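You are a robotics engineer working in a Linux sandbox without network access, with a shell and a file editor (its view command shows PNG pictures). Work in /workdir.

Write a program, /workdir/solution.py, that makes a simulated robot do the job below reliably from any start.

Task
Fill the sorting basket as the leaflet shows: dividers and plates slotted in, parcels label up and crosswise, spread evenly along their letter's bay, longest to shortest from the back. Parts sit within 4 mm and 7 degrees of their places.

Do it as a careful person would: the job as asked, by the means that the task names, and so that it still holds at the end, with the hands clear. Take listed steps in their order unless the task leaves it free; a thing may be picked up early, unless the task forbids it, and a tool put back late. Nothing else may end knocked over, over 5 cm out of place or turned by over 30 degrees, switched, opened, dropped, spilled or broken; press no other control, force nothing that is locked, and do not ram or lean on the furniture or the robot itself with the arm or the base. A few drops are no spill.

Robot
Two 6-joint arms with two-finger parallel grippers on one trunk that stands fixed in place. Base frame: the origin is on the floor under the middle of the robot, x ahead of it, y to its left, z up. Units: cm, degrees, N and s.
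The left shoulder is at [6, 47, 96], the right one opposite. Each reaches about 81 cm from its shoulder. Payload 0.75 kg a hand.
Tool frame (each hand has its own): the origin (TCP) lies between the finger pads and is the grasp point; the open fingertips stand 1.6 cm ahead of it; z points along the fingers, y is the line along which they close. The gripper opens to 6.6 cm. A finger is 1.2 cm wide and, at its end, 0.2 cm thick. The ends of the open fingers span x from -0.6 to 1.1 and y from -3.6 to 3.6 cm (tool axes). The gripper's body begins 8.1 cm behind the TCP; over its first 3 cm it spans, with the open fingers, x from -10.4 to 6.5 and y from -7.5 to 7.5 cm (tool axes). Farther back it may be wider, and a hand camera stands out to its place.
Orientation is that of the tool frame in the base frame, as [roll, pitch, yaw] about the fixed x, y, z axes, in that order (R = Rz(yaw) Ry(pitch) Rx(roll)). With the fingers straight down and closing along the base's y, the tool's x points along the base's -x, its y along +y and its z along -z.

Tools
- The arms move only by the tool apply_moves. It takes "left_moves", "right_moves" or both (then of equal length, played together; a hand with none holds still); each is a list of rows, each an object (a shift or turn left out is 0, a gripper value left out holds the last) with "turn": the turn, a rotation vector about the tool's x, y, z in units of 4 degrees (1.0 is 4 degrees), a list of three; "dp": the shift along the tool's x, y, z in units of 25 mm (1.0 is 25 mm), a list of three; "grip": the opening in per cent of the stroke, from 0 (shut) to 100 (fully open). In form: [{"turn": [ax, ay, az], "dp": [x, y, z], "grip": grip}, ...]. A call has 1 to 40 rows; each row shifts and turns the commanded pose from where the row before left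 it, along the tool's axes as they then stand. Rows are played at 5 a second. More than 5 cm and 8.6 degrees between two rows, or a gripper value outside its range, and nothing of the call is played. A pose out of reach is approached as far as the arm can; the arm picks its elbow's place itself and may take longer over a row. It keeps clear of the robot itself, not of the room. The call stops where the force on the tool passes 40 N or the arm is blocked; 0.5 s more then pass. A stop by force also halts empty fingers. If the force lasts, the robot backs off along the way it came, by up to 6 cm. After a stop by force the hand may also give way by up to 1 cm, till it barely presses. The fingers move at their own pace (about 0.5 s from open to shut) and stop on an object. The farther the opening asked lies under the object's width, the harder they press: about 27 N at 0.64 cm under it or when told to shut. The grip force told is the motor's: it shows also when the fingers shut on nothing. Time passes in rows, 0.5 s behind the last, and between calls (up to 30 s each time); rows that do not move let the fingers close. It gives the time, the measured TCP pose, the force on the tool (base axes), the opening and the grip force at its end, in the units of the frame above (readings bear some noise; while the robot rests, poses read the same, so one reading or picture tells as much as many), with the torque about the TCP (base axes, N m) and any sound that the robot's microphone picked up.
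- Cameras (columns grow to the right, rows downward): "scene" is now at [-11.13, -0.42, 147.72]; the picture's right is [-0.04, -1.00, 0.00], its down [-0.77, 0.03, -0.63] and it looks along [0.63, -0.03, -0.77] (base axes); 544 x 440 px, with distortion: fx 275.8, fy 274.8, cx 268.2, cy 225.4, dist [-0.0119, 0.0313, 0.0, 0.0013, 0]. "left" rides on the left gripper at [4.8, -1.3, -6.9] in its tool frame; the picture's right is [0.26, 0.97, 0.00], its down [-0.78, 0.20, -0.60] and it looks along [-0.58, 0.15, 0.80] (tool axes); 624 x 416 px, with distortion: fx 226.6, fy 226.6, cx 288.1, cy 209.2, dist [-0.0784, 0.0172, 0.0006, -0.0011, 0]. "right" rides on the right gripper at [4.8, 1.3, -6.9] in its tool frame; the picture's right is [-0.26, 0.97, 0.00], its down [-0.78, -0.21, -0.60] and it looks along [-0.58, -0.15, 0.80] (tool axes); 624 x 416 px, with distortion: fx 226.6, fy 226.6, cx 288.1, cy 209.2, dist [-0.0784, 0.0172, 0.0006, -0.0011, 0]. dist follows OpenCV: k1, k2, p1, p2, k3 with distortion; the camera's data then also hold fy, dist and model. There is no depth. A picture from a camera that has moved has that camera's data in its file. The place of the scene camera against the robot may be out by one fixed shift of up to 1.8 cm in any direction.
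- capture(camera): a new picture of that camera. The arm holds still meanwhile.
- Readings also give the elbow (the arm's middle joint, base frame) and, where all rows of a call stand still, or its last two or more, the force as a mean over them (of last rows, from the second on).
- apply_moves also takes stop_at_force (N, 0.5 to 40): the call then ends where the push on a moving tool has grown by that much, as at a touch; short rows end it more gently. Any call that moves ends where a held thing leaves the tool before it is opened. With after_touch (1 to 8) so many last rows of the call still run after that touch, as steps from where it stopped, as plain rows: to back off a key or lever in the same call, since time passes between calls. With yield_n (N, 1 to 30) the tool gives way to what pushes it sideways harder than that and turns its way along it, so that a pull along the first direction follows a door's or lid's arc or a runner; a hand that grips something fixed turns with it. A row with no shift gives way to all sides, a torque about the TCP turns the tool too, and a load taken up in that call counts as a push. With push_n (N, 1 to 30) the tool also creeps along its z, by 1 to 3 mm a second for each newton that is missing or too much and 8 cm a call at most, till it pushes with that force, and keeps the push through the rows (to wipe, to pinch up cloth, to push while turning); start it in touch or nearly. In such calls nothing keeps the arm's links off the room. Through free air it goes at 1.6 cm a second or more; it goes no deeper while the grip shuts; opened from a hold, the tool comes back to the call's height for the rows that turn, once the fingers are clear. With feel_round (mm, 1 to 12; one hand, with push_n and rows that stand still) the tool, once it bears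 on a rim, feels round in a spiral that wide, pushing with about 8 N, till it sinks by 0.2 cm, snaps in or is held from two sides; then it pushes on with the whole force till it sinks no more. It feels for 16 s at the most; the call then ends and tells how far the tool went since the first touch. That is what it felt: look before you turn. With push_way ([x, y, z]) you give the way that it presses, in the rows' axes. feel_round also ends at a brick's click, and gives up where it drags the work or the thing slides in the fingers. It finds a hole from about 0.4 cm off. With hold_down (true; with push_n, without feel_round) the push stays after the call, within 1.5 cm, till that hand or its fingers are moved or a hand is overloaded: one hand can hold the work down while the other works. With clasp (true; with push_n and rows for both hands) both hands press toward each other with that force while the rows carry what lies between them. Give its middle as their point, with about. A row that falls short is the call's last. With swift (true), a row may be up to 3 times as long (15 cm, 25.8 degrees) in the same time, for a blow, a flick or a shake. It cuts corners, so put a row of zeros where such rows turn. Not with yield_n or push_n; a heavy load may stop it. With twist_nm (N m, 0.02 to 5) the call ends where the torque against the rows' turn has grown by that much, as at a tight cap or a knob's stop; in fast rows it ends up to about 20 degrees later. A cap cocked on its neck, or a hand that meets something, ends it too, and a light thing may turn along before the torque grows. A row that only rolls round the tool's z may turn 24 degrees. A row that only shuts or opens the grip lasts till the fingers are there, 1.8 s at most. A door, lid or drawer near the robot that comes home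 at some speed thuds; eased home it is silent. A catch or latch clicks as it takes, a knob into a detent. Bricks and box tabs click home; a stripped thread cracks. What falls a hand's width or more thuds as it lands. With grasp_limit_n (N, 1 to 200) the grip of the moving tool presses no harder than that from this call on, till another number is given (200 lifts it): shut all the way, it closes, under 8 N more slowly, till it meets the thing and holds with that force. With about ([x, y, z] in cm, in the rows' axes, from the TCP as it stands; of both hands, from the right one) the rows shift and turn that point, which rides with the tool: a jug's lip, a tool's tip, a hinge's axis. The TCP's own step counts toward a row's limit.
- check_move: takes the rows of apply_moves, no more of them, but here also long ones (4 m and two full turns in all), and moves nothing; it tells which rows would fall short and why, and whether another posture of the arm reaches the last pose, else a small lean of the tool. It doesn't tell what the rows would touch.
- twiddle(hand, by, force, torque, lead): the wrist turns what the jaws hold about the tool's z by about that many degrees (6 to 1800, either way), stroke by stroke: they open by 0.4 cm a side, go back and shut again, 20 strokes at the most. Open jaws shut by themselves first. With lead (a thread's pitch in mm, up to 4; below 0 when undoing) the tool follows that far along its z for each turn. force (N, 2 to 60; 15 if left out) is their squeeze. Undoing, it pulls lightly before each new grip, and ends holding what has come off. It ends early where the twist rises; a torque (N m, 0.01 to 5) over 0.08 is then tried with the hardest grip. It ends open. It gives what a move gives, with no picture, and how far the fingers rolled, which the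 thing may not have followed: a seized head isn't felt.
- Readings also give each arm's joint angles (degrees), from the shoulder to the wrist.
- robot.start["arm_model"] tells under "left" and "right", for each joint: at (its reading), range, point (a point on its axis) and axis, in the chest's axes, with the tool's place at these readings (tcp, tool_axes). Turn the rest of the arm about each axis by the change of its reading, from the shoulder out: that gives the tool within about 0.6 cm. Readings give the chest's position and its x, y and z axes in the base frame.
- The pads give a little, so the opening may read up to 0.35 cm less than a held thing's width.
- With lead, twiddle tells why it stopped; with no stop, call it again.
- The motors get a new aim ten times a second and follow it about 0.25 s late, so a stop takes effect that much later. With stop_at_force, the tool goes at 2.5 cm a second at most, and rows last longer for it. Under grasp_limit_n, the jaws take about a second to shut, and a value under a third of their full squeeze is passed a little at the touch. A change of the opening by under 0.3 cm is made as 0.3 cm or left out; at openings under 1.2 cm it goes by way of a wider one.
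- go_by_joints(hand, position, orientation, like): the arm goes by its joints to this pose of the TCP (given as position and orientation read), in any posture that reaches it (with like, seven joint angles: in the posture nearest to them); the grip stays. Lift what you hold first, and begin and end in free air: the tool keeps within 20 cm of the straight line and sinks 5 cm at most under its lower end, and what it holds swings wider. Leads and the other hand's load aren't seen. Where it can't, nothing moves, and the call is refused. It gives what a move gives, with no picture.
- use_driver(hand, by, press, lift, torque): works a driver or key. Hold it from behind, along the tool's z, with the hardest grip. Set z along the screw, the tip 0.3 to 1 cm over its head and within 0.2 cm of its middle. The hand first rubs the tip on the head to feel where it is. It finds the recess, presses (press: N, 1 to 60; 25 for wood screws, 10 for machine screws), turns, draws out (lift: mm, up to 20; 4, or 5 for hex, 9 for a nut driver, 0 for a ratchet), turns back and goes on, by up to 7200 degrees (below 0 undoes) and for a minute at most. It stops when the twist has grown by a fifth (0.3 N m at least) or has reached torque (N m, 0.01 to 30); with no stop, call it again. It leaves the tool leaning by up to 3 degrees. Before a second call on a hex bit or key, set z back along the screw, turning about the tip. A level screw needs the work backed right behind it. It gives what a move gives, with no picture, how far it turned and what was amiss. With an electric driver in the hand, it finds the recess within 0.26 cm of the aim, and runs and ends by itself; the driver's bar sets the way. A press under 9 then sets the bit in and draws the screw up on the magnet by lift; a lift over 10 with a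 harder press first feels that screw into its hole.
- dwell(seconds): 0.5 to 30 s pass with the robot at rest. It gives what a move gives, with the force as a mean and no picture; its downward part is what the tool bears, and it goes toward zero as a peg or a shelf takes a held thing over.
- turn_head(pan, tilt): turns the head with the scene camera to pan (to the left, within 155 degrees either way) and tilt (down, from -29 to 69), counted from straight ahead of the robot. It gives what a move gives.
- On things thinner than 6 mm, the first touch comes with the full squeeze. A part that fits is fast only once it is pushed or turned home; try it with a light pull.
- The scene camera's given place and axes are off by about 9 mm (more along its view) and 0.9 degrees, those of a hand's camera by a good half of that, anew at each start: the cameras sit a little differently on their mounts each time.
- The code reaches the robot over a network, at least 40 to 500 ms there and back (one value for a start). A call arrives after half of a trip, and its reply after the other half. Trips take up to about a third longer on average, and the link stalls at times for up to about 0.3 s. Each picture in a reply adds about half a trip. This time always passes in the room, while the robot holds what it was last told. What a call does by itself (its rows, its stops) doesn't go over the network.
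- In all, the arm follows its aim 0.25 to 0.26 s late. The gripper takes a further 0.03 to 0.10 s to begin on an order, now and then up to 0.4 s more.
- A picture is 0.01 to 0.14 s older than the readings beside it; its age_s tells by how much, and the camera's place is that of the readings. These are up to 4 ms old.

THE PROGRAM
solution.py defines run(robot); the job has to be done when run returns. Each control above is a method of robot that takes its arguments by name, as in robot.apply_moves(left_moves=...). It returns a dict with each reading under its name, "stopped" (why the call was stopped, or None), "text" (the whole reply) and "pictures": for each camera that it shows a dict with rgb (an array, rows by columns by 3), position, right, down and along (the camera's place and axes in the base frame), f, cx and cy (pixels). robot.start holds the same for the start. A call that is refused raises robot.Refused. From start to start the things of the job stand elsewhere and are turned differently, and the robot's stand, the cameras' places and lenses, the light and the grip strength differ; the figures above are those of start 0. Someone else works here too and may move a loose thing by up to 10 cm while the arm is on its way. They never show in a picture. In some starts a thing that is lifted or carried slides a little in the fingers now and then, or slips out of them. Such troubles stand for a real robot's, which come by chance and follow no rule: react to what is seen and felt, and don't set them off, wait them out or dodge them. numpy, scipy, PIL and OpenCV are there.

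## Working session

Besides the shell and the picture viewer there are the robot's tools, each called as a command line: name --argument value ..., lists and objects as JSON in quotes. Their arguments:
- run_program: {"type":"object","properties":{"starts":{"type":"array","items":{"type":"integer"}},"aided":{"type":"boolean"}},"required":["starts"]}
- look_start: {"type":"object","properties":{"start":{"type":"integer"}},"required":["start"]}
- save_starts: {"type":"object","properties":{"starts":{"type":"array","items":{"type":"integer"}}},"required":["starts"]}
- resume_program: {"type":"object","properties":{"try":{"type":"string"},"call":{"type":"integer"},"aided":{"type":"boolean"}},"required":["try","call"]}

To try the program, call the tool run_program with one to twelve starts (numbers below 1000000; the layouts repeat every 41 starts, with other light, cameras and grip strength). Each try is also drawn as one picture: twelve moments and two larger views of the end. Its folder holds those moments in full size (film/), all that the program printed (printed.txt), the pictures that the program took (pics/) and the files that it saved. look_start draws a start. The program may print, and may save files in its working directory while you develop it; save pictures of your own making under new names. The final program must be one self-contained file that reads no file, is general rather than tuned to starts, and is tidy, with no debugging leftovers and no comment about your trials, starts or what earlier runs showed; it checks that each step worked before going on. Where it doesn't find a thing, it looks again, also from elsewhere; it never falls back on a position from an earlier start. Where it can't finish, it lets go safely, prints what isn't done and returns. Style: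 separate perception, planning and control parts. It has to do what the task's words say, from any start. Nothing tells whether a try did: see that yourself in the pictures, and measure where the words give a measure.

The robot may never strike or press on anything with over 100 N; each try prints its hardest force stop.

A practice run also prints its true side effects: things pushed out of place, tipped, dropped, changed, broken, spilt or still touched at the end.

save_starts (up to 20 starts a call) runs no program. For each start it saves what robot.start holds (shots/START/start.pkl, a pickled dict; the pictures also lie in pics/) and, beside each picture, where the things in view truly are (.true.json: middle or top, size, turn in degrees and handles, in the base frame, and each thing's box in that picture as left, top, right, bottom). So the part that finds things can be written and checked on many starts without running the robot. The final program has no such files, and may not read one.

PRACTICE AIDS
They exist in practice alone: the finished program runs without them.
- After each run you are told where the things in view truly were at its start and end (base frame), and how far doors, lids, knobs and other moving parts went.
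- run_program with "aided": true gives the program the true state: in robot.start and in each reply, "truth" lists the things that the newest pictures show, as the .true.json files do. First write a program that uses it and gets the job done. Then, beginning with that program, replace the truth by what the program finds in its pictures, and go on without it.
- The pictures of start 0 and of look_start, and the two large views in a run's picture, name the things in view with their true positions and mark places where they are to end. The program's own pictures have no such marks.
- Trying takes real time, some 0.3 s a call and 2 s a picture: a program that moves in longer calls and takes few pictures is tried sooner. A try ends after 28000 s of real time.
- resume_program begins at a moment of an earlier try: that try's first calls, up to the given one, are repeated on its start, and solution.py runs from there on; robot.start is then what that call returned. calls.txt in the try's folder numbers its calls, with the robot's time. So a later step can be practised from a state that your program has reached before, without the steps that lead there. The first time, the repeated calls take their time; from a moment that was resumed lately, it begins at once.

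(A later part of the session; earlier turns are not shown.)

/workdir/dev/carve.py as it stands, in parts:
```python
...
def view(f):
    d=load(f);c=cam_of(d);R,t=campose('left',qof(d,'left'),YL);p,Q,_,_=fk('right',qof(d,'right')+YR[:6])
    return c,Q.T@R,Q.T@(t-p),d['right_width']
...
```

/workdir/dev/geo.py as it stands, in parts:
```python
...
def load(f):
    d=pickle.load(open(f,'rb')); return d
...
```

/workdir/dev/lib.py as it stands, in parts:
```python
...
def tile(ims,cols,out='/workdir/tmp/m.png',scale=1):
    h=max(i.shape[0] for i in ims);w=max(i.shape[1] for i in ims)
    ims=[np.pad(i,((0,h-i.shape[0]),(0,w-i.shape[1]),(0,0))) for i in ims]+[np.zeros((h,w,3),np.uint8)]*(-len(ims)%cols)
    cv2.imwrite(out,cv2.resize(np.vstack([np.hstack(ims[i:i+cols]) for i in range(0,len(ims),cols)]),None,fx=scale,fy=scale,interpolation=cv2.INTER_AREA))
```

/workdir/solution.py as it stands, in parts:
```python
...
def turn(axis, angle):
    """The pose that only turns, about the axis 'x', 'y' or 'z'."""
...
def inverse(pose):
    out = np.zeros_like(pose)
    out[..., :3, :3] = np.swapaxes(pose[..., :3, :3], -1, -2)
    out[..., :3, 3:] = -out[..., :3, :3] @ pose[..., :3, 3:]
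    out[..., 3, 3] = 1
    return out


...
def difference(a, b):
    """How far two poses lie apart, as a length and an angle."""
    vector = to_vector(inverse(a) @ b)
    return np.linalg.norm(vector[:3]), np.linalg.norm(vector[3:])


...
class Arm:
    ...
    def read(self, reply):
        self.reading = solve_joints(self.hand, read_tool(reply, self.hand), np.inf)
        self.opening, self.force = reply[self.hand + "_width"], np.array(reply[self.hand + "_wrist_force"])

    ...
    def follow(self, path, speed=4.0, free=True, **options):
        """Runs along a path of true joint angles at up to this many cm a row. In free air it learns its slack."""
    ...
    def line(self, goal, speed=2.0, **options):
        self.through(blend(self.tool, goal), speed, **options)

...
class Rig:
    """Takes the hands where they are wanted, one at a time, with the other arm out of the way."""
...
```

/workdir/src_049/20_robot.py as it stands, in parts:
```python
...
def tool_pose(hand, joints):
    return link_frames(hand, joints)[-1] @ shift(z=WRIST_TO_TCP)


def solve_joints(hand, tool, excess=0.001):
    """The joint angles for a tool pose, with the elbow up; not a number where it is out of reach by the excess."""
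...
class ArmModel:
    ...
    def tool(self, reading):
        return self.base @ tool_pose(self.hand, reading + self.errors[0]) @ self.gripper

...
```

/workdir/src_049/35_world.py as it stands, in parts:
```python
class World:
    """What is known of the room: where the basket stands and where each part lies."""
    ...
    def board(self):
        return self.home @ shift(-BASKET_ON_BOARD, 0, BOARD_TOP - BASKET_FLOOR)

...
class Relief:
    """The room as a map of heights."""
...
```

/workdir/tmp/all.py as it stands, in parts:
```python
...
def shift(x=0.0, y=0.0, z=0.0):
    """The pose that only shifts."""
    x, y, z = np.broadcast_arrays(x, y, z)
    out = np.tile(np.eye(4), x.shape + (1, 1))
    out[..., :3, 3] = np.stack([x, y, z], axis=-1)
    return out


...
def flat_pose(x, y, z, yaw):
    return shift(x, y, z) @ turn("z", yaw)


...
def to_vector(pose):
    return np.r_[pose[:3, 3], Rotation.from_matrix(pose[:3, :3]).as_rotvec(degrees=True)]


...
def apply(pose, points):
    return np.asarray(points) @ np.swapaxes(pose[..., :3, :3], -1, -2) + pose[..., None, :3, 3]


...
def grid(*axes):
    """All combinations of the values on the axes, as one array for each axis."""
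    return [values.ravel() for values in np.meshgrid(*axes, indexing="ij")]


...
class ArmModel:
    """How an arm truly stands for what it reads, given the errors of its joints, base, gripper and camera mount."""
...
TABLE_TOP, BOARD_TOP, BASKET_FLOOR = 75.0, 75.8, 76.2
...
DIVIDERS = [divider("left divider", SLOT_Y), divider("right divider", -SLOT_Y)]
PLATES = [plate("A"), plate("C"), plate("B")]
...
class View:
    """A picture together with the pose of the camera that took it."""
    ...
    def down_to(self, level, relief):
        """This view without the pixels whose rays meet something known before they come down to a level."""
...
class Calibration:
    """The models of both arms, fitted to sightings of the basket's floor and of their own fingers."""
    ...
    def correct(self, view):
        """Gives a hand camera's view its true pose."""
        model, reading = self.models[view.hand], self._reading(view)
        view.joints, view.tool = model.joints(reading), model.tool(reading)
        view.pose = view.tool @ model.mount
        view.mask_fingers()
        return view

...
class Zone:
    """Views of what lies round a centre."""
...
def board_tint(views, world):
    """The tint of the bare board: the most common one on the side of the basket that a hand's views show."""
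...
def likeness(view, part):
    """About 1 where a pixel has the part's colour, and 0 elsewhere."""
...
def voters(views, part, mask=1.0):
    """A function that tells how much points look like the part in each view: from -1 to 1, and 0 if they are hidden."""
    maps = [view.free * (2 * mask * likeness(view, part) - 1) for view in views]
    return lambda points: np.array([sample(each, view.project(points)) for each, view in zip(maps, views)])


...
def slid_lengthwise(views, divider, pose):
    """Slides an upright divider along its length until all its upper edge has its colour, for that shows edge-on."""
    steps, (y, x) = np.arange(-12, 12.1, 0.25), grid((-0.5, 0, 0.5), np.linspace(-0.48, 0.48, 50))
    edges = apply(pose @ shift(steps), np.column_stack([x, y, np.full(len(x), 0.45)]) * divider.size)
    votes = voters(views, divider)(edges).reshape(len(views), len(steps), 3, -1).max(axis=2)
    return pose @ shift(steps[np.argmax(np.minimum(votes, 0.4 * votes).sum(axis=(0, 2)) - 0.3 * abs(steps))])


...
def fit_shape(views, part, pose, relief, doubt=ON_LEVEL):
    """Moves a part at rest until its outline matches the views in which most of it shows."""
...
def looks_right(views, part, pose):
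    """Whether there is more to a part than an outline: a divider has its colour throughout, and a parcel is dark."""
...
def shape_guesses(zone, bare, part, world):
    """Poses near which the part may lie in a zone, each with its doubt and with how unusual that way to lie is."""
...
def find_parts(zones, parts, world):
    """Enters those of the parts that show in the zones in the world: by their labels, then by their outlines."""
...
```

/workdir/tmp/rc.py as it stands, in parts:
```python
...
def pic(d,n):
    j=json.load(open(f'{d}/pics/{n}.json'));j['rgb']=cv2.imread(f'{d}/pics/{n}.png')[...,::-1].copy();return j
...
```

View /workdir/tmp/m.png

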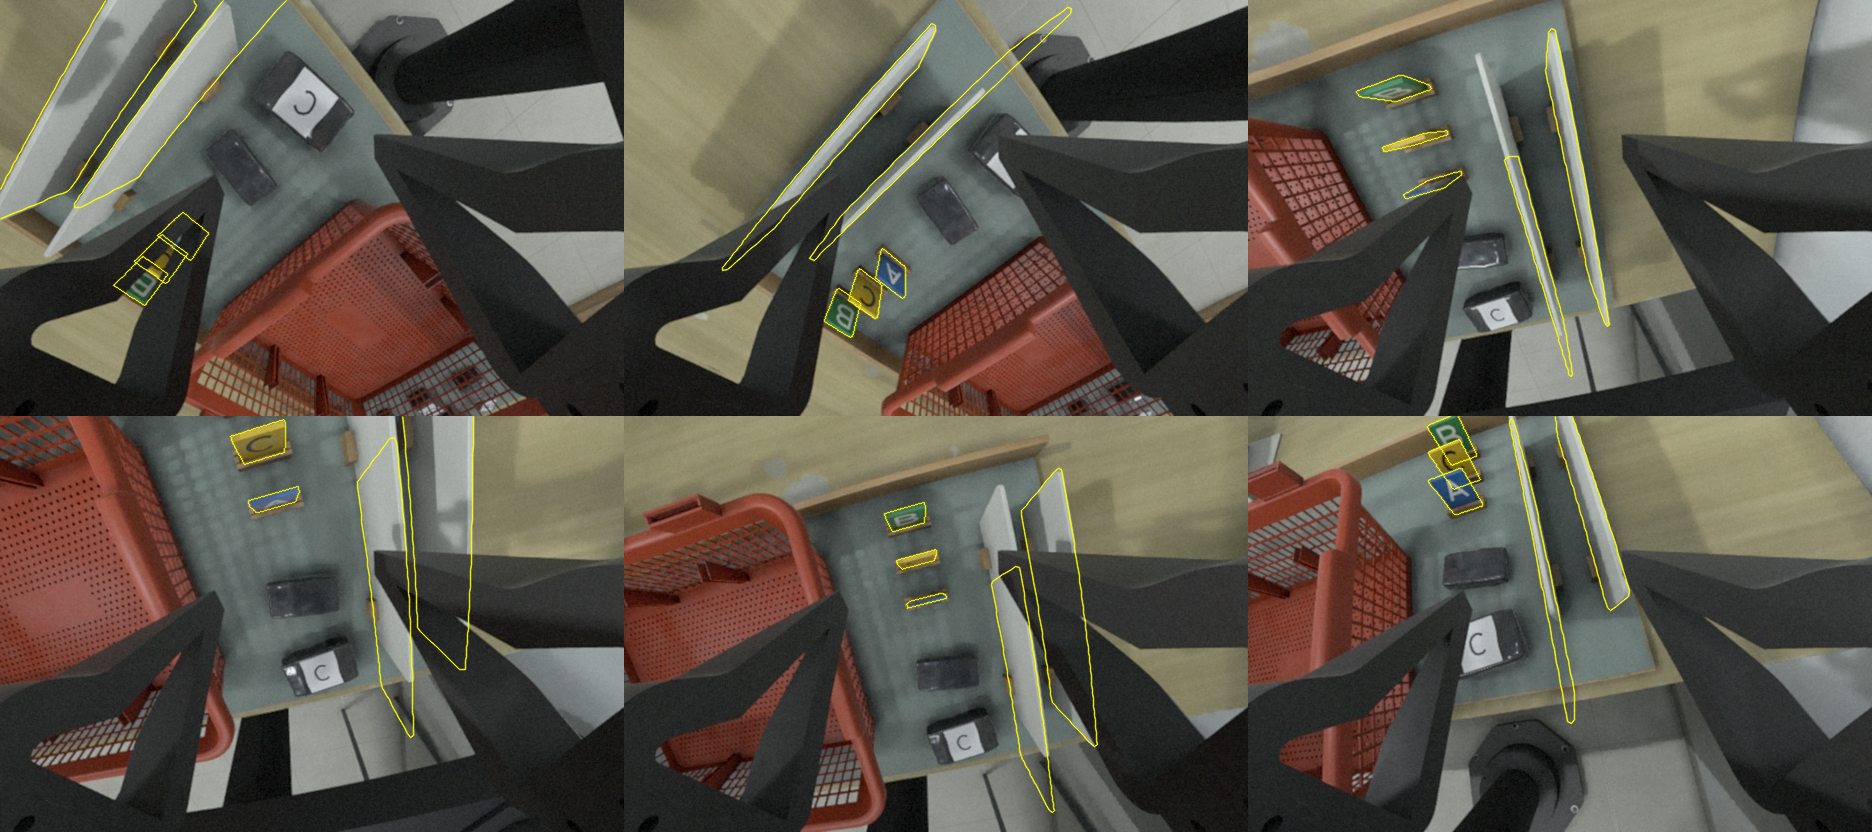

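```bash
cd /workdir && cat > tmp/rc6.py <<'E'
from rc import *
d='runs/053_start161'
import os
C=Calibration(load('shots/161/start.pkl'));C.models={h:ArmModel(h,*v) for h,v in load('tmp/c161.pkl').items()}
B=flat_pose(56.05,5.49,76.2,-.2)
V=lambda n,o=6.59:C.correct(View(pic(d,n),n.split('_')[1],o))
w=World(B);w.home=B
views=[V(n) for n in ['050_right', '052_right', '055_right', '057_right', '059_right']]
tint=board_tint(views,w)
for v in views: v.board_tint=tint
zone=Zone(views,(w.board@shift(0,-34))[:3,3],26.0)
find_parts([zone],PLATES,w)
part=DIVIDERS[0]
relief=Relief(w);bare = Zone([view.down_to(BASKET_FLOOR + 0.6, relief) for view in zone.views], zone.centre, zone.radius)
for pose,doubt,odd in shape_guesses(zone,bare,part,w):
    fit=fit_shape(zone.views,part,pose,relief,doubt);slid=slid_lengthwise(bare.views,part,fit.pose)
    f2=fit_shape(zone.views,part,slid,relief,doubt)
    print(to_vector(pose)[[0,1,5]],to_vector(fit.pose)[[0,1,5]],round(fit.score,2),round(fit.seen,2),'slid',to_vector(slid)[[0,1,5]],to_vector(f2.pose)[[0,1,5]],round(f2.score,2),round(f2.seen,2),looks_right(bare.views,part,f2.pose))
    steps, (y, x) = np.arange(-12, 12.1, 1), grid((-0.5, 0, 0.5), np.linspace(-0.48, 0.48, 50))
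    edges = apply(fit.pose @ shift(steps), np.column_stack([x, y, np.full(len(x), 0.45)]) * part.size)
    votes = voters(bare.views, part)(edges).reshape(len(views), len(steps), 3, -1).max(axis=2)
    print(np.minimum(votes, 0.4 * votes).sum(axis=(0, 2)).round())
tile([np.dstack([np.uint8(255*likeness(v,part)),np.uint8(255*likeness(v,part)),np.uint8(120*v.free)]) for v in bare.views],3)
E
PYTHONPATH=dev:tmp:$PYTHONPATH python3 tmp/rc6.py; sed -n 1,110p src/35_world.py
```

```text
[ 54.73 -30.61   0.  ] [ 54.62 -30.47  -0.18] 0.69 0.71 slid [ 47.37 -30.45  -0.18] [ 47.37 -30.36  -0.51] 0.69 0.51 True
[68. 70. 71. 70. 69. 68. 67. 66. 66. 67. 66. 66. 66. 63. 58. 54. 49. 44. 39. 38. 36. 33. 29. 27. 23.]
[ 54.73 -35.71   0.  ] [ 54.68 -35.7   -0.28] 0.61 0.65 slid [ 54.18 -35.7   -0.28] [ 54.57 -35.7   -0.32] 0.61 0.65 True
[36. 39. 42. 44. 45. 46. 47. 48. 49. 51. 54. 57. 58. 54. 51. 48. 45. 40. 38. 36. 34. 33. 32. 29. 26.]
class World:
    """What is known of the room: where the basket stands and where each part lies."""

    def __init__(self, basket):
        self.home = self.basket = basket
        self.poses = {}  # of the parts that are at rest
        self.last_seen = {}  # the points at which parts went missing
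        self.stands = []  # each as a pose and half its size
        self.leaflet_side = LEAFLET_SIDE

    @property
    def board(self):
        return self.home @ shift(-BASKET_ON_BOARD, 0, BOARD_TOP - BASKET_FLOOR)

    def target(self, part):
        return self.basket @ part.place

    def in_basket(self, pose):
        return (abs((inverse(self.basket) @ pose)[:2, 3]) < RIM_HALF).all()

    def move_basket(self, basket):
        """The basket has moved with all that is in it."""
        for part, pose in self.poses.items():
            if self.in_basket(pose):
                self.poses[part] = basket @ inverse(self.basket) @ pose
        self.basket = basket

    def forget(self, part):
        self.last_seen[part] = self.poses.pop(part)[:3, 3]

    def settle(self, part, pose):
        """Enters a measured pose. A slot holds a divider or a plate more exactly than pictures can tell."""
        slots = [self.target(each) for each in PARTS if each.kind == part.kind != "parcel"]
        local = inverse(self.basket) @ pose
        if part.kind == "divider" and self.in_basket(pose) and abs(local[0, 0]) > 0.95:  # it is as long as the basket
            pose = self.basket @ shift(-local[0, 3]) @ local
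        holding = (slot for slot in slots if alike(turned_like(pose, slot), slot, 0.45, SLOT_TURN[part.kind]))
        self.poses[part] = next(holding, pose)

    def add_stands(self):
        self.stands = [stand for part, pose in self.poses.items() if is_upright(part, pose)
                       for stand in stands_of(part, pose)]

    def sort_dividers(self):
        """The dividers are alike, so the one that lies farther to the left is taken for the left one."""
        poses = [self.poses.pop(part) for part in DIVIDERS if part in self.poses]
        self.poses.update(zip(DIVIDERS, sorted(poses, key=lambda pose: -pose[1, 3])))

    def with_basket(self, basket):
        """The world as it would be with the basket at another place."""
        world = copy.copy(self)
        world.poses = dict(self.poses)
        world.move_basket(basket)
        return world

    @staticmethod
    def _local(frame, places):
        return np.moveaxis((places[..., :2] - frame[:2, 3]) @ frame[:2, :2], -1, 0)

    def ground(self, places):
        """The height of the table, the board or the basket's floor at these places."""
        height = np.full(places.shape[:-1], TABLE_TOP)
        for frame, half in ((self.board, BOARD_HALF), (self.basket, FLOOR_HALF)):
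            x, y = self._local(frame, places)
            height = np.where((abs(x) < half[0]) & (abs(y) < half[1]), frame[2, 3], height)
        return height

    def on_table(self, places):
        x, y = self._local(self.board, places)
        return (x > TABLE_FRONT) & (abs(y) < TABLE_SIDE) & ((x < LEAFLET_FOOT) | (y < self.leaflet_side))

    def fixtures(self, places):
        """The height of the basket's sides, the leaflet, the robot's own stand and the room's wall, and 0 elsewhere."""
        side = np.nan_to_num(basket_height(*self._local(self.basket, places)))
        x, y = self._local(self.board, places)
        leaflet = np.minimum(TABLE_TOP + (x - LEAFLET_FOOT) * LEAFLET_SLOPE, LEAFLET_TOP)
        shoulder = np.hypot(places[..., 0] - SHOULDER["left"][0], abs(places[..., 1]) - SHOULDER["left"][1])
        return np.max([(side > 0) * (BASKET_FLOOR + side), (x > LEAFLET_FOOT) * (y > self.leaflet_side) * leaflet,
                       (places[..., 0] < PLATFORM_FRONT) * PLATFORM_TOP, (shoulder < 11) * 104.0,
                       (y < RIGHT_WALL) * 250.0], axis=0)

    def is_free(self, point, without=()):
        return all(box_distance(apply(inverse(pose), [point]), -part.size / 2, part.size / 2) > 0.5
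                   for part, pose in self.poses.items() if part not in without)

    def is_vacant(self, slot):
        return all(difference(slot, taken)[0] > 2 for taken in self.poses.values())

    def in_place(self, part, length, angle):
        angle = min(angle, SLOT_TURN[part.kind])
        return part in self.poses and alike(self.poses[part], self.target(part), length, angle)

    def boxes(self, without=None):
        """The board's lip and the parts at rest, each as a pose and half its size."""
        lip = (self.board @ shift(BOARD_HALF[0] - LIP_HALF[0], 0, LIP_HALF[2]), LIP_HALF)
        return [lip] + [(pose, part.size / 2) for part, pose in self.poses.items() if part is not without]


class Relief:
    """The room as a map of heights."""

    CELL, CORNER, CELLS = 0.25, np.array([5.0, -84.0]), np.array([360, 624])

    def __init__(self, world, without=None, more_boxes=(), sink_ground=0.0):
        places = self.CORNER + self.CELL * (np.moveaxis(np.indices(self.CELLS), 0, -1) + 0.5)
        self.heights = np.maximum(world.ground(places) - sink_ground, world.fixtures(places)).astype(np.float32)
        for pose, half in [*world.boxes(without), *more_boxes]:
            corners = apply(pose, box_corners(half))
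            cells = (corners[:, 1::-1] - self.CORNER[::-1]) / self.CELL - 0.5
            top = cv2.fillConvexPoly(np.zeros_like(self.heights), cv2.convexHull(np.round(8 * cells).astype(np.int32)),
```

View /workdir/tmp/m.png

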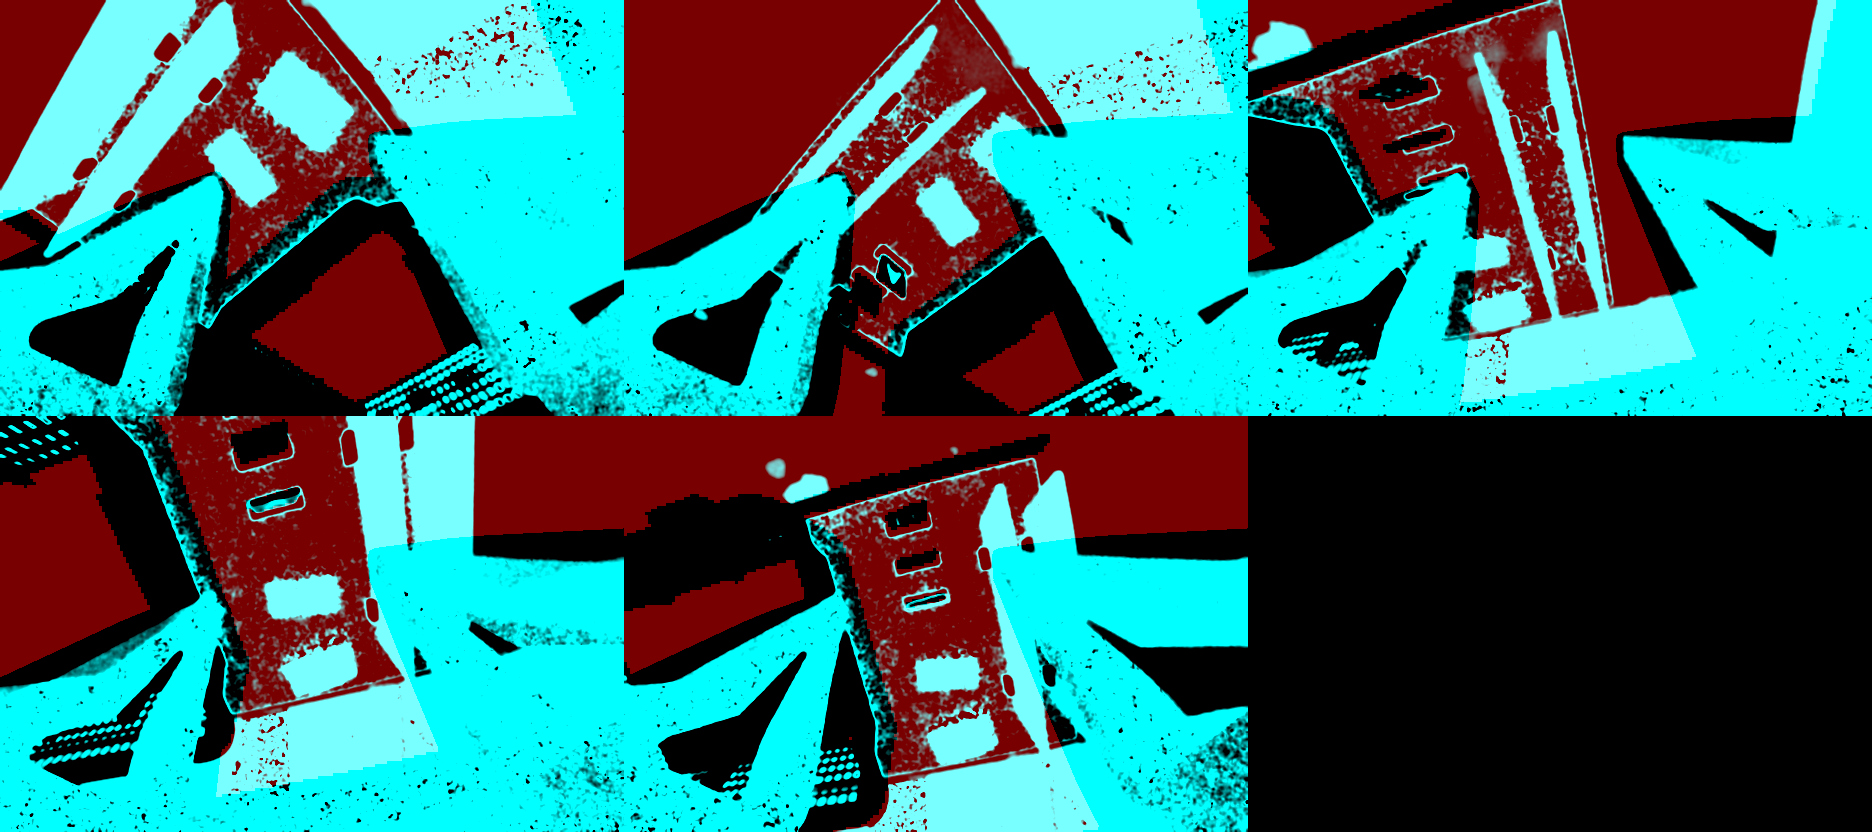

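```bash
cd /workdir && grep -l "slid_lengthwise\|find_parts" tmp/*.py dev/*.py | xargs ls -lt | head -12; cat dev/harness.py | head -70; cat dev/hooks.py | head -80; cat dev/e10.py; cat dev/e23.py; sed -n 1,90p src/40_views.py
```

```text
-rw-r--r-- 1 agent agent 158233 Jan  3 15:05 tmp/all.py
-rw-r--r-- 1 agent agent   1568 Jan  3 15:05 tmp/rc6.py
-rw-r--r-- 1 agent agent   1015 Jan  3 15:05 tmp/rc5.py
-rw-r--r-- 1 agent agent   1575 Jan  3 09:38 tmp/lw2.py
-rw-r--r-- 1 agent agent   1552 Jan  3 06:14 tmp/fd7.py
-rw-r--r-- 1 agent agent   2330 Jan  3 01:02 dev/e12.py
-rw-r--r-- 1 agent agent   5296 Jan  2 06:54 tmp/cl6.py
-rw-r--r-- 1 agent agent   1380 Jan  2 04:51 tmp/fv3.py
-rw-r--r-- 1 agent agent   1112 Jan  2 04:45 tmp/fv2.py
-rw-r--r-- 1 agent agent    746 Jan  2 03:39 tmp/mem.py
-rw-r--r-- 1 agent agent    559 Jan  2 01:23 tmp/sv4.py
-rw-r--r-- 1 agent agent   1078 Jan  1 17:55 tmp/l.py

# ---- dev harness
import pickle, time, traceback
np.set_printoptions(precision=2,suppress=True,linewidth=220)
T0=time.time();LIMIT=[4200]
def LOG(*a):
    with open('log.txt','a') as f: print(*a,file=f)
DOWN=np.diag([-1.,1,-1,1])
class Spy:
    """records every picture with the truth"""
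    def __init__(s,robot): s.r=robot;s.start=robot.start;s.n=0;s.truth={};s.note('',robot.start);s.calls=0;s.tag='';s.rig=None;s.t=0
    def note(s,cam,r):
        for t in r.get('truth',[]):
            k=t['name']
            if 'divider' in k:
                old=[q for q in s.truth if 'divider' in q]
                k=min(old,key=lambda q:np.linalg.norm(np.subtract(s.truth[q]['centre'],t['centre']))) if len(old)==2 else 'divider%d'%len(old)
            s.truth[k]=t
    def __getattr__(s,k):
        f=getattr(s.r,k)
        if k=='Refused': return f
        def g(**a):
            if time.time()-T0>LIMIT[0]: LIMIT[0]=1e9;raise TimeoutError('dev limit')
            s.calls+=1;r=f(**a);s.t=r.get('time_s',s.t)
            if r.get('stopped'): LOG('  STOP',s.calls,r['stopped'])
            if k=='apply_moves':
                s.reply=r
                odd=[l for l in r['text'].split('\n') if not l.startswith(('left_','right_','time_s','chest','head'))]
                with open('trace.txt','a') as t: print(s.calls,'%.1f'%s.t,s.tag,{q:len(v) if isinstance(v,list) else v for q,v in a.items()},odd,file=t)
            if k=='capture':
                cam=a['camera'];s.note(cam,r);s.last=r;rig=s.rig;d=dict(pic=r['pictures'][cam],cam=cam,truth=r.get('truth'),tag=s.tag,call=s.calls)
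                if rig is not None and rig.world is not None:
                    w=rig.world
                    d.update(opening={h:rig.arms[h].opening for h in HANDS},tools={h:rig.arms[h].tool for h in HANDS},errors={h:m.errors for h,m in rig.calibration.models.items()},told_mount={h:m.told_mount for h,m in rig.calibration.models.items()},basket=w.basket,home=w.home,
                        poses={p.name:q for p,q in w.poses.items()},stands=list(w.stands),tints=dict(s.eyes.tints),held={h:v and (v.part.name,v.grip,v.width) for h,v in rig.held.items()})
                pickle.dump(d,open('v%03d.pkl'%s.n,'wb'));s.n+=1
            return r
        return g

# ---- dev: logging hooks
_run=run
def hook(cls,name,before=None,after=None):
    f=getattr(cls,name)
    def g(self,*a,**k):
        if before: before(self,*a,**k)
        r=f(self,*a,**k)
        if after: after(self,r,*a,**k)
        return r
    setattr(cls,name,g)
def run(robot):
    S=Spy(robot);J=Job(S);S.rig=rig=J.rig;S.G=None;S.eyes=J.eyes
    def tag(t): S.tag=t
    def stamp(): return 't=%.0f real %.0f call %d v%d'%(S.t,time.time()-T0,S.calls,S.n)
    def rel(p): w=rig.world;return to_vector(inverse(w.target(p))@w.poses[p])[[0,1,2,5]] if p in w.poses else None
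    def terr(p,pose):
        if S.G is None or not S.truth: return ''
        return truth_error(S,p,pose)
    def found(s,r):
        if 'sorting basket' in S.truth: S.b0=S.truth['sorting basket']['centre'][:2];S.G=gauge(rig.world.home,S.b0)
        LOG('home',rig.world.home[:2,3],yaw_of(rig.world.home),stamp())
    if 'sorting basket' in S.truth: S.b0=S.truth['sorting basket']['centre'][:2]
    hook(Eyes,'find_basket',lambda s:tag('cal'),found)
    def surveyed(s,r):
        w=rig.world;LOG('survey',stamp(),'missing',[p.name for p in s.missing()],'leaflet',w.leaflet_side)
        if S.G is not None:
            for p,q in w.poses.items():
                t=truth_for(S,p,q)
                if t and np.linalg.norm((S.G@true_pose(t)-q)[:3,3])>.35: LOG('   ',p.name,truth_error(S,p,q,False))
    hook(Eyes,'survey',lambda s:tag('survey'),surveyed)
    hook(Eyes,'search',lambda s,p,n:(tag('search '+p.name),LOG('  SEARCH',p.name,n,stamp())),lambda s,r,p,n:LOG('  SEARCHED',r and to_vector(rig.world.poses[p]),r and terr(p,rig.world.poses[p]),stamp()))
    def c0(s,p,h): tag('confirm '+p.name);S.old=rig.world.poses[p]
    hook(Eyes,'confirm',c0,lambda s,r,p,h:LOG('  v%d confirm'%(S.n-1),*(('moved %.2f %.0f'%difference(S.old,rig.world.poses[p]),terr(p,rig.world.poses[p])) if p in rig.world.poses else ('GONE',))))
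    def g0(s,h,looker=None): tag(('offer ' if looker not in (None,h) else 'grip ')+rig.held[h].part.name);S.old=rig.held[h].grip
    hook(Eyes,'check_grip',g0,lambda s,r,h,looker=None:LOG('  v%d %s'%(S.n-1,'offer' if looker not in (None,h) else 'grip'),'unseen' if S.old is rig.held[h].grip else 'moved %.2f %.0f'%difference(inverse(S.old),inverse(rig.held[h].grip)),terr(rig.held[h].part,rig.arms[h].tool@inverse(rig.held[h].grip))))
    def m0(s,p,v=None): tag('result '+p.name);S.n0=S.n
    hook(Eyes,'measure',m0,lambda s,r,p,v=None:LOG('  v%d RESULT'%(S.n-1),p.name,'+%d'%(S.n-S.n0),rel(p),terr(p,rig.world.poses[p]) if p in rig.world.poses else ''))
    def t0(s,v=None,**k): S.oldb=rig.world.basket
    def t1(s,r,v,**k):
        d=to_vector(inverse(S.oldb)@rig.world.basket)[[0,1,5]]
        if not r or abs(d[:2]).max()>.15 or S.tag=='slide': LOG('    basket',d if r else 'unseen', rig.world.basket[:2,3]-rig.world.home[:2,3],'%.2f'%yaw_of(inverse(rig.world.home)@rig.world.basket))
    hook(Eyes,'track_basket',t0,t1)
    def t2(s,r): LOG('    both',to_vector(inverse(S.oldb)@rig.world.basket)[[0,1,5]],'at',to_vector(inverse(rig.world.home)@rig.world.basket)[[0,1,5]],'lead',[((tool_pose(h,a.command)-tool_pose(h,a.at_ease))[:3,3]).round(1).tolist() for h,a in rig.arms.items()],[round(a.opening,2) for a in rig.arms.values()])
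    hook(Eyes,'track_basket_by_both',t0,t2)
    hook(Handler,'drag',lambda s,p,r:LOG(' drag',describe(r)))
    hook(Eyes,'relocate_basket',lambda s:(tag('relocate'),LOG('  RELOCATE',stamp())))
    hook(Handler,'pick',lambda s,p,r:LOG(' pick',describe(r)))
    hook(Handler,'put',lambda s,r:LOG(' put',describe(r)))
    hook(Handler,'hand_over',lambda s,g,r:LOG(' pass',describe(r)))
    hook(Handler,'_shut_on',None,lambda s,r,h,p,q,w,o:(not r or abs(w-rig.arms[h].opening)>.3) and LOG('  SHUT' if r else '  MISS',w,rig.arms[h].opening))
    hook(Handler,'slide_basket',lambda s,g,t:(tag('slide'),LOG('slide to',g[:2,3]-rig.world.home[:2,3],stamp())))
    hook(SlotSearch,'failed_at',lambda s,f:LOG('  peck failed',to_vector(f)))
    hook(Arm,'sinks',None,lambda s,r,P,lag:LOG('    sinks',len(P),bool(r),(s.tool-P[-1])[:3,3],'F',np.array(S.reply[s.hand+'_wrist_force']),'w',s.opening))
    hook(Arm,'draw_up',lambda s,h:setattr(S,'c0',S.calls),lambda s,r,h:(S.calls-S.c0>h/1.0+1.5 or not r) and LOG('  DRAW_UP',r,S.calls-S.c0,'calls'))
    hook(Handler,'lay_down',lambda s,h:LOG(' LAY DOWN',stamp()))
    hook(Handler,'_insert',lambda s,r,e,*a:LOG('  tilt',e.tilt))
    def ins(s,r,h,looker,seat): LOG('  seated' if r else '  NOT SEATED',to_vector(inverse(seat)@rig.arms[h].tool@inverse(rig.held[h].final_grip)),looker)
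    hook(Handler,'_is_seated',None,ins)
    hook(Eyes,'watch',None,lambda s,r,h:r or LOG('  NO WATCH'))
    def traced(robot,commands,_play=play,**o):
        try: _play(robot,commands,**o)
        finally:
            with open('trace.txt','a') as t:
                for a,c in commands.items():
                    e=to_vector(tool_pose(a.hand,a.reading))[:3]-to_vector(tool_pose(a.hand,np.array(c[-1])-a.reading+a.at_ease*0+a.reading+a.slack.predict(a.reading)))[:3]
                    print('   ',a.hand,'cmd',np.array(c[-1]).round(1),'read-cmd',(a.reading-c[-1]).round(1),'lag',e,'F',np.array(S.reply[a.hand+'_wrist_force']),'J',S.reply[a.hand+'_joint angles'],file=t)
    globals()['play']=traced
    hook(Job,'bring',lambda s,p:LOG(p.name,stamp()))
    hook(Job,'review',lambda s:LOG('review',stamp()))
    def bo(s): LOG('  TROUBLE',stamp(),traceback.format_exc()[-400:] if 'Trouble' not in traceback.format_exc()[-300:] else '')
    hook(Handler,'back_off',bo)
    def attempt(self,action,*a,_f=Job.attempt):
        def wrapped(*a):
            try: action(*a)
            except Exception as e:
                LOG('  EXC',repr(e)[:300] if isinstance(e,(Trouble,NoWay)) else traceback.format_exc()[-900:]);raise
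        return _f(self,wrapped,*a)
    Job.attempt=attempt
    try: experiment(J,S)
def experiment(J,S): J.run()

def seed_of(S): return int(abs(S.start['left_position'][0])*1000+abs(S.start['right_position'][1])*77)
def experiment(J,S):
    rng=np.random.default_rng(seed_of(S)+5);prep=Job.prepare
    def prepare(s):
        prep(s);p=DIVIDERS[int(rng.integers(2))];dx=rng.choice([-1,1])*rng.uniform(1.5,6.5)
        LOG('SPOILED',p.name,dx);s.world.poses[p]=shift(dx)@s.world.poses[p]
    Job.prepare=prepare
    J.run()
# ======================================================================================================================
# Perception: pictures and outlines
# ======================================================================================================================

class View:
    """A picture together with the pose of the camera that took it."""

    def __init__(self, picture, hand=None, opening=0.0):
        self.rgb = np.asarray(picture["rgb"])
        self.focal = np.array([picture["f"], picture.get("fy", picture["f"])])
        self.middle = np.array([picture["cx"], picture["cy"]])
        self.lens = np.asarray(picture.get("dist", np.zeros(5)), float)
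        axes = Rotation.from_matrix(np.column_stack([picture["right"], picture["down"], picture["along"]]))
        self.told_pose = self.pose = make_pose(axes.as_matrix(), picture["position"])
        self.hand, self.opening = hand, opening
        self.tool = self.joints = None
        self.board_tint = None  # how the board looks to this camera
        self.free = np.ones(self.rgb.shape[:2], np.uint8)

    def __hash__(self):
        return id(self.rgb)

    def __eq__(self, view):
        """Views of one picture share what is computed from its pixels."""
        return self.rgb is view.rgb

    @property
    def matrix(self):
        return np.array([[self.focal[0], 0, self.middle[0]], [0, self.focal[1], self.middle[1]], [0, 0, 1]])

    def flatten(self, points):
        """Where points of the room fall in an ideal camera of focal length 1."""
        local = apply(inverse(self.pose), points)
        return local[..., :2] / np.maximum(local[..., 2:], 1e-3)

    def project(self, points):
        x, y = np.moveaxis(np.clip(self.flatten(points), -5, 5), -1, 0)
        k1, k2, p1, p2, k3 = self.lens
        r2 = np.minimum(x * x + y * y, 4.0)
        gain = 1 + r2 * (k1 + r2 * (k2 + r2 * k3))
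        bent = np.stack([x * gain + 2 * p1 * x * y + p2 * (r2 + 2 * x * x),
                         y * gain + 2 * p2 * x * y + p1 * (r2 + 2 * y * y)], axis=-1)
        return bent * self.focal + self.middle

    def on_level(self, pixels, z):
        """Where the rays through these pixels meet a level plane."""
        flat = cv2.undistortPointsIter(np.asarray(pixels, float).reshape(-1, 1, 2), self.matrix, self.lens, None, None,
                                       (cv2.TERM_CRITERIA_COUNT, 20, 0))[:, 0]
        rays = np.column_stack([flat, np.ones(len(flat))]) @ self.pose[:3, :3].T
        return self.pose[:3, 3] + rays * ((z - self.pose[2, 3]) / np.minimum(rays[:, 2], -1e-3))[:, None]

    def cover(self, points, margin=0):
        """The pixels that the hull of these points covers."""
        mask = np.zeros(self.free.shape, np.uint8)
        ahead = points[apply(inverse(self.pose), points)[:, 2] > 0.3]
        if len(ahead) > 2:
            hull = cv2.convexHull(np.round(self.project(ahead) * 8).astype(np.int32))
            cv2.fillConvexPoly(mask, hull, 1, shift=3)
            if margin:
                cv2.polylines(mask, [hull], True, 1, thickness=2 * margin, shift=3)
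        return mask

    def mask_fingers(self):
        self.free = self.unmasked().past_fingers(self.tool, self.opening, margin=5).free

    def without(self, pixels):
        view = copy.copy(self)
        view.free = self.free * (pixels == 0)
        return view

    def past_fingers(self, tool, opening, margin):
        """This view without the pixels that the fingers of a tool cover."""
        fingers = np.split(apply(tool, finger_points(opening)), 2)
        return self.without(sum(self.cover(finger, margin) for finger in fingers))

    def unmasked(self):
        view = copy.copy(self)
        view.free = np.ones_like(self.free)
        return view

    def down_to(self, level, relief):
        """This view without the pixels whose rays meet something known before they come down to a level."""
        height, width = self.free.shape
        ends = self.on_level(np.column_stack(grid(np.arange(1, height, 3), np.arange(1, width, 3))[::-1]), level)
        shares = np.arange(0.05, 13, 0.35)[:, None, None] / max(self.pose[2, 3] - level, 1.0)
        rays = ends + shares.clip(0, 1) * (self.pose[:3, 3] - ends)
        hidden = (relief.at(rays) >= rays[..., 2]).any(axis=0).reshape((height + 1) // 3, -1).astype(np.uint8)
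        return self.without(cv2.resize(hidden, (width, height), interpolation=cv2.INTER_NEAREST))
```

```bash
cd /workdir && grep -n "def \|^class \|^[A-Z_, ]* = " src/10_geometry.py src/20_robot.py | cut -c1-170; grep -n -A12 "def read_tool" src/20_robot.py; nproc
```

```text
src/10_geometry.py:21:class Trouble(Exception):
src/10_geometry.py:29:def shift(x=0.0, y=0.0, z=0.0):
src/10_geometry.py:37:def turn(axis, angle):
src/10_geometry.py:48:def make_pose(rotation, position):
src/10_geometry.py:54:def flat_pose(x, y, z, yaw):
src/10_geometry.py:58:def from_vector(vector):
src/10_geometry.py:63:def to_vector(pose):
src/10_geometry.py:67:def inverse(pose):
src/10_geometry.py:75:def apply(pose, points):
src/10_geometry.py:79:def yaw_of(pose):
src/10_geometry.py:83:def levelled(pose, z):
src/10_geometry.py:88:def wrap(angle, period=360.0):
src/10_geometry.py:92:def unit(vector):
src/10_geometry.py:96:def difference(a, b):
src/10_geometry.py:102:def alike(a, b, length, angle):
src/10_geometry.py:106:def blend(a, b, step=0.5, angle=3.0):
src/10_geometry.py:114:def grid(*axes):
src/10_geometry.py:119:def box_edges(low, high, spacing):
src/10_geometry.py:125:def box_corners(half):
src/10_geometry.py:129:def box_distance(points, low, high):
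src/20_robot.py:5:HANDS = ("left", "right")
src/20_robot.py:6:SIDE = {"left": 1, "right": -1}
src/20_robot.py:7:SHOULDER = {hand: np.array([6.0, 47.0 * SIDE[hand], 96.0]) for hand in HANDS}
src/20_robot.py:8:ELBOW_OFFSET, UPPER_ARM, FOREARM, WRIST_TO_TCP = 5.96, 30.0, 30.0, 19.98
src/20_robot.py:9:JOINT_LOW = np.array([-100.0, -95.0, 27.0, -130.0, 12.0, -170.0])
src/20_robot.py:10:JOINT_HIGH = np.array([100.0, 66.0, 160.0, 130.0, 120.0, 170.0])
src/20_robot.py:11:JOINT_LEVER = np.array([1.0, 1.0, 0.6, 0.35, 0.35, 0.15])  # cm that the hand moves for one degree, roughly
src/20_robot.py:12:LINK_MASSES = ((0.8, 1.6, 21.0), (0.79, 0.0, 10.6), (0.32, 0.0, 25.2), (0.41, 0.0, 4.6), (0.7, -2.0, 9.5))  # kg, x, z
src/20_robot.py:13:PLATFORM_FRONT, PLATFORM_TOP = 20.0, 84.0
src/20_robot.py:15:FULL_OPENING, FINGERTIP = 6.6, 1.6
src/20_robot.py:16:PAD = np.array([0.15, 0.0, 0.9])  # where the fingers press, in the tool frame
src/20_robot.py:18:FINGER = np.array([(-7.4, -2.6, 2.6, 3.1), (-5.0, -2.6, 2.6, 2.7), (-4.0, -2.3, 2.3, 2.55), (-3.0, -2.1, 2.0, 2.15),
src/20_robot.py:22:FINGER_END = np.array([(0.8, 0.03, 1.6), (0.8, 0.18, 1.6), (-0.23, 0.03, 1.6),
src/20_robot.py:26:def other(hand):
src/20_robot.py:30:def read_tool(reply, hand):
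src/20_robot.py:36:def link_frames(hand, joints):
src/20_robot.py:45:def tool_pose(hand, joints):
src/20_robot.py:49:def solve_joints(hand, tool, excess=0.001):
src/20_robot.py:66:class ArmModel:
src/20_robot.py:69:    DOUBT = np.array([[2.0] * 6, [0.3] * 5 + [0.01], [0.15] * 3 + [0.5] * 3, [0.5, 0.5, 1.0] + [0.5] * 3])
src/20_robot.py:71:    def __init__(self, hand, told_mount, errors=np.zeros((4, 6))):
src/20_robot.py:76:    def tool(self, reading):
src/20_robot.py:79:    def joints(self, reading):
src/20_robot.py:83:    def reading(self, joints):
src/20_robot.py:88:def joint_room(joints):
src/20_robot.py:93:def gravity_moments(hand, joints):
src/20_robot.py:105:def body_boxes(hand):
src/20_robot.py:113:def finger_section(z):
src/20_robot.py:117:def finger_points(opening):
src/20_robot.py:127:BODY_POINTS = {hand: np.vstack([box_edges(low, high, 0.8 if high[2] > -13 else 2.0) for low, high in body_boxes(hand)])
src/20_robot.py:131:def gripper_points(hand, opening):
src/20_robot.py:137:def gripper_distance(hand, points, narrowest, widest):
30:def read_tool(reply, hand):
31-    """The tool pose as the robot reads it."""
32-    rotation = Rotation.from_euler("xyz", reply[hand + "_orientation"], degrees=True)
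33-    return make_pose(rotation.as_matrix(), reply[hand + "_position"])
34-
35-
36-def link_frames(hand, joints):
37-    """The frames of the six links, each with its origin on its joint."""
38-    q, sign = np.moveaxis(np.asarray(joints, float), -1, 0), -SIDE[hand]
39-    steps = (shift(*SHOULDER[hand]) @ turn("z", sign * q[0]), turn("y", q[1]),
40-             shift(ELBOW_OFFSET, 0, UPPER_ARM) @ turn("y", q[2]), shift(z=FOREARM) @ turn("z", sign * q[3]),
41-             turn("y", q[4]), turn("z", sign * q[5]))
42-    return list(itertools.accumulate(steps, np.matmul))
2
```

```bash
cd /workdir && cat tmp/lw2.py; grep -n "TABLE_\|BOARD_" src/30_kit.py; sed -n 45,64p src/20_robot.py
cat > dev/e30.py <<'E'

np.set_printoptions(precision=2,suppress=True,linewidth=220)
def run(robot):
    rig=Rig(robot);h='left';a=rig.arms[h];a.slack.learn=lambda *x:None
    D=turn('y',180)
    P=[shift(31,46,108)@D,shift(55,35,100)@turn('z',40)@D,shift(40,10,104)@turn('z',-30)@D,shift(44,48,92)@D]
    def tour(tag):
        out=[]
        for T in P:
            a.follow(solve_joints(h,T),4,free=False);out.append(to_vector(a.tool@inverse(T))[3:].tolist()+(a.tool-T)[:3,3].tolist())
        print(tag);print(np.array(out))
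    def resync():
        T=tool_pose(h,a.at_ease);q=a.at_ease;b=a.tool
        r=robot.go_by_joints(hand=h,position=T[:3,3].tolist(),orientation=Rotation.from_matrix(T[:3,:3]).as_euler('xyz',degrees=True).tolist(),like=np.insert(q,2,0).tolist())
        a.read(r);a.command=q;print('resync moved',difference(b,a.tool),r['time_s'],r['stopped'])
    a.follow(solve_joints(h,shift(34,20,110)@D),4,free=False)
    tour('before');tour('before again')
    for opt in ({},{'stop_at_force':12}):
        try: a.line(shift(44,48,70)@D,.75,free=False,**opt)
        except Trouble as e: print(e,to_vector(a.tool),a.force)
        r=robot.dwell(seconds=1);print('after dwell',r['left_position'],r['left_wrist_force'])
        a.line(shift(44,48,92)@D,1.5,free=False)
        tour('after stop');resync();tour('after resync')
E
cat src/*.py dev/e30.py > solution.py
```

```text
from lib import *
import multiprocessing as mp
def one(d):
    try:
        A=[load(f) for f in sorted(glob.glob(d+'/v*.pkl'))[:45]]
        R=[r for r in A if r['tag']=='survey'];k=max(i for i,r in enumerate(A) if r['tag']=='survey');last=A[k+1]
        w=state(last)[1];w.stands=[];P={p:w.poses.pop(p) for p in DIVIDERS}
        for p in PARCELS:
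            if p in w.poses and w.poses[p][2,2]<.7: del w.poses[p]
        V=[view_of(r) for r in R if r['cam']=='right'];t=board_tint(V,w)
        for v in V: v.board_tint=t
        z=Zone(V,(w.board@shift(0,-34))[:3,3],26.)
        opts=[(round(m,2),*(inverse(w.board)@q)[:2,3].round(1).tolist()) for m,p,q in shape_options(z,DIVIDERS[:1],w)] if 'start94' in d else None
        find_parts([z],DIVIDERS,w) if 0 else None
        for p in DIVIDERS:
            o=shape_options(z,[p],w)
            if o: w.settle(p,max(o,key=lambda o:o[0])[2])
        w.sort_dividers()
        return d[5:],[(inverse(w.board)@Q[p])[:2,3].round(2).tolist() if p in Q else [99,99] for Q in (P,w.poses) for p in DIVIDERS],opts
    except Exception as e: return d,None,repr(e)
if __name__=='__main__':
    cv2.setNumThreads(1);D={}
    for d in sorted(glob.glob('runs/0*_start*')):
        if d[5:8]>='023' and glob.glob(d+'/v030.pkl'): D[d.split('start')[1]]=d
    with mp.Pool(2) as P: O=P.map(one,list(D.values()))
    E=np.array([o[1] for o in O if o[1]]).reshape(-1,8)-[0,-36,0,-41.2]*2;print(len(E));print(np.percentile(E,[0,5,50,95,100],axis=0))
    for o in O:
        if not o[1] or o[2] or abs(np.array(o[1])[:,0]).max()>.45: print(o)
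8:TABLE_TOP, BOARD_TOP, BASKET_FLOOR = 75.0, 75.8, 76.2
9:BOARD_HALF, LIP_HALF, BASKET_ON_BOARD = np.array([19.0, 44.0]), np.array([0.4, 44.0, 1.5]), 1.2
11:TABLE_FRONT, TABLE_SIDE, RIGHT_WALL = -20.5, 58.0, -68.5  # from the middle of the board
141:    return [(levelled(pose, BOARD_TOP + half[2]) @ shift(x), np.array(half)) for x in places]
def tool_pose(hand, joints):
    return link_frames(hand, joints)[-1] @ shift(z=WRIST_TO_TCP)


def solve_joints(hand, tool, excess=0.001):
    """The joint angles for a tool pose, with the elbow up; not a number where it is out of reach by the excess."""
    wrist = tool[..., :3, 3] - WRIST_TO_TCP * tool[..., :3, 2] - SHOULDER[hand]
    upper, bend = np.hypot(ELBOW_OFFSET, UPPER_ARM), np.arctan2(ELBOW_OFFSET, UPPER_ARM)
    cosine = ((wrist ** 2).sum(axis=-1) - upper ** 2 - FOREARM ** 2) / (2 * upper * FOREARM)
    elbow = np.arccos(np.where(abs(cosine) < 1 + excess, np.clip(cosine, -1, 1), np.nan))
    waist = np.arctan2(wrist[..., 1], wrist[..., 0])
    shoulder = (np.arctan2(np.hypot(wrist[..., 0], wrist[..., 1]), wrist[..., 2]) - bend
                - np.arctan2(FOREARM * np.sin(elbow), upper + FOREARM * np.cos(elbow)))
    rest = inverse(turn("z", np.degrees(waist)) @ turn("y", np.degrees(shoulder + elbow + bend))) @ tool
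    sign = -SIDE[hand]
    return np.degrees(np.stack([sign * waist, shoulder, elbow + bend,
                                sign * np.arctan2(rest[..., 1, 2], rest[..., 0, 2]),
                                np.arccos(np.clip(rest[..., 2, 2], -1, 1)),
                                sign * np.arctan2(rest[..., 2, 1], -rest[..., 2, 0])], axis=-1))
```

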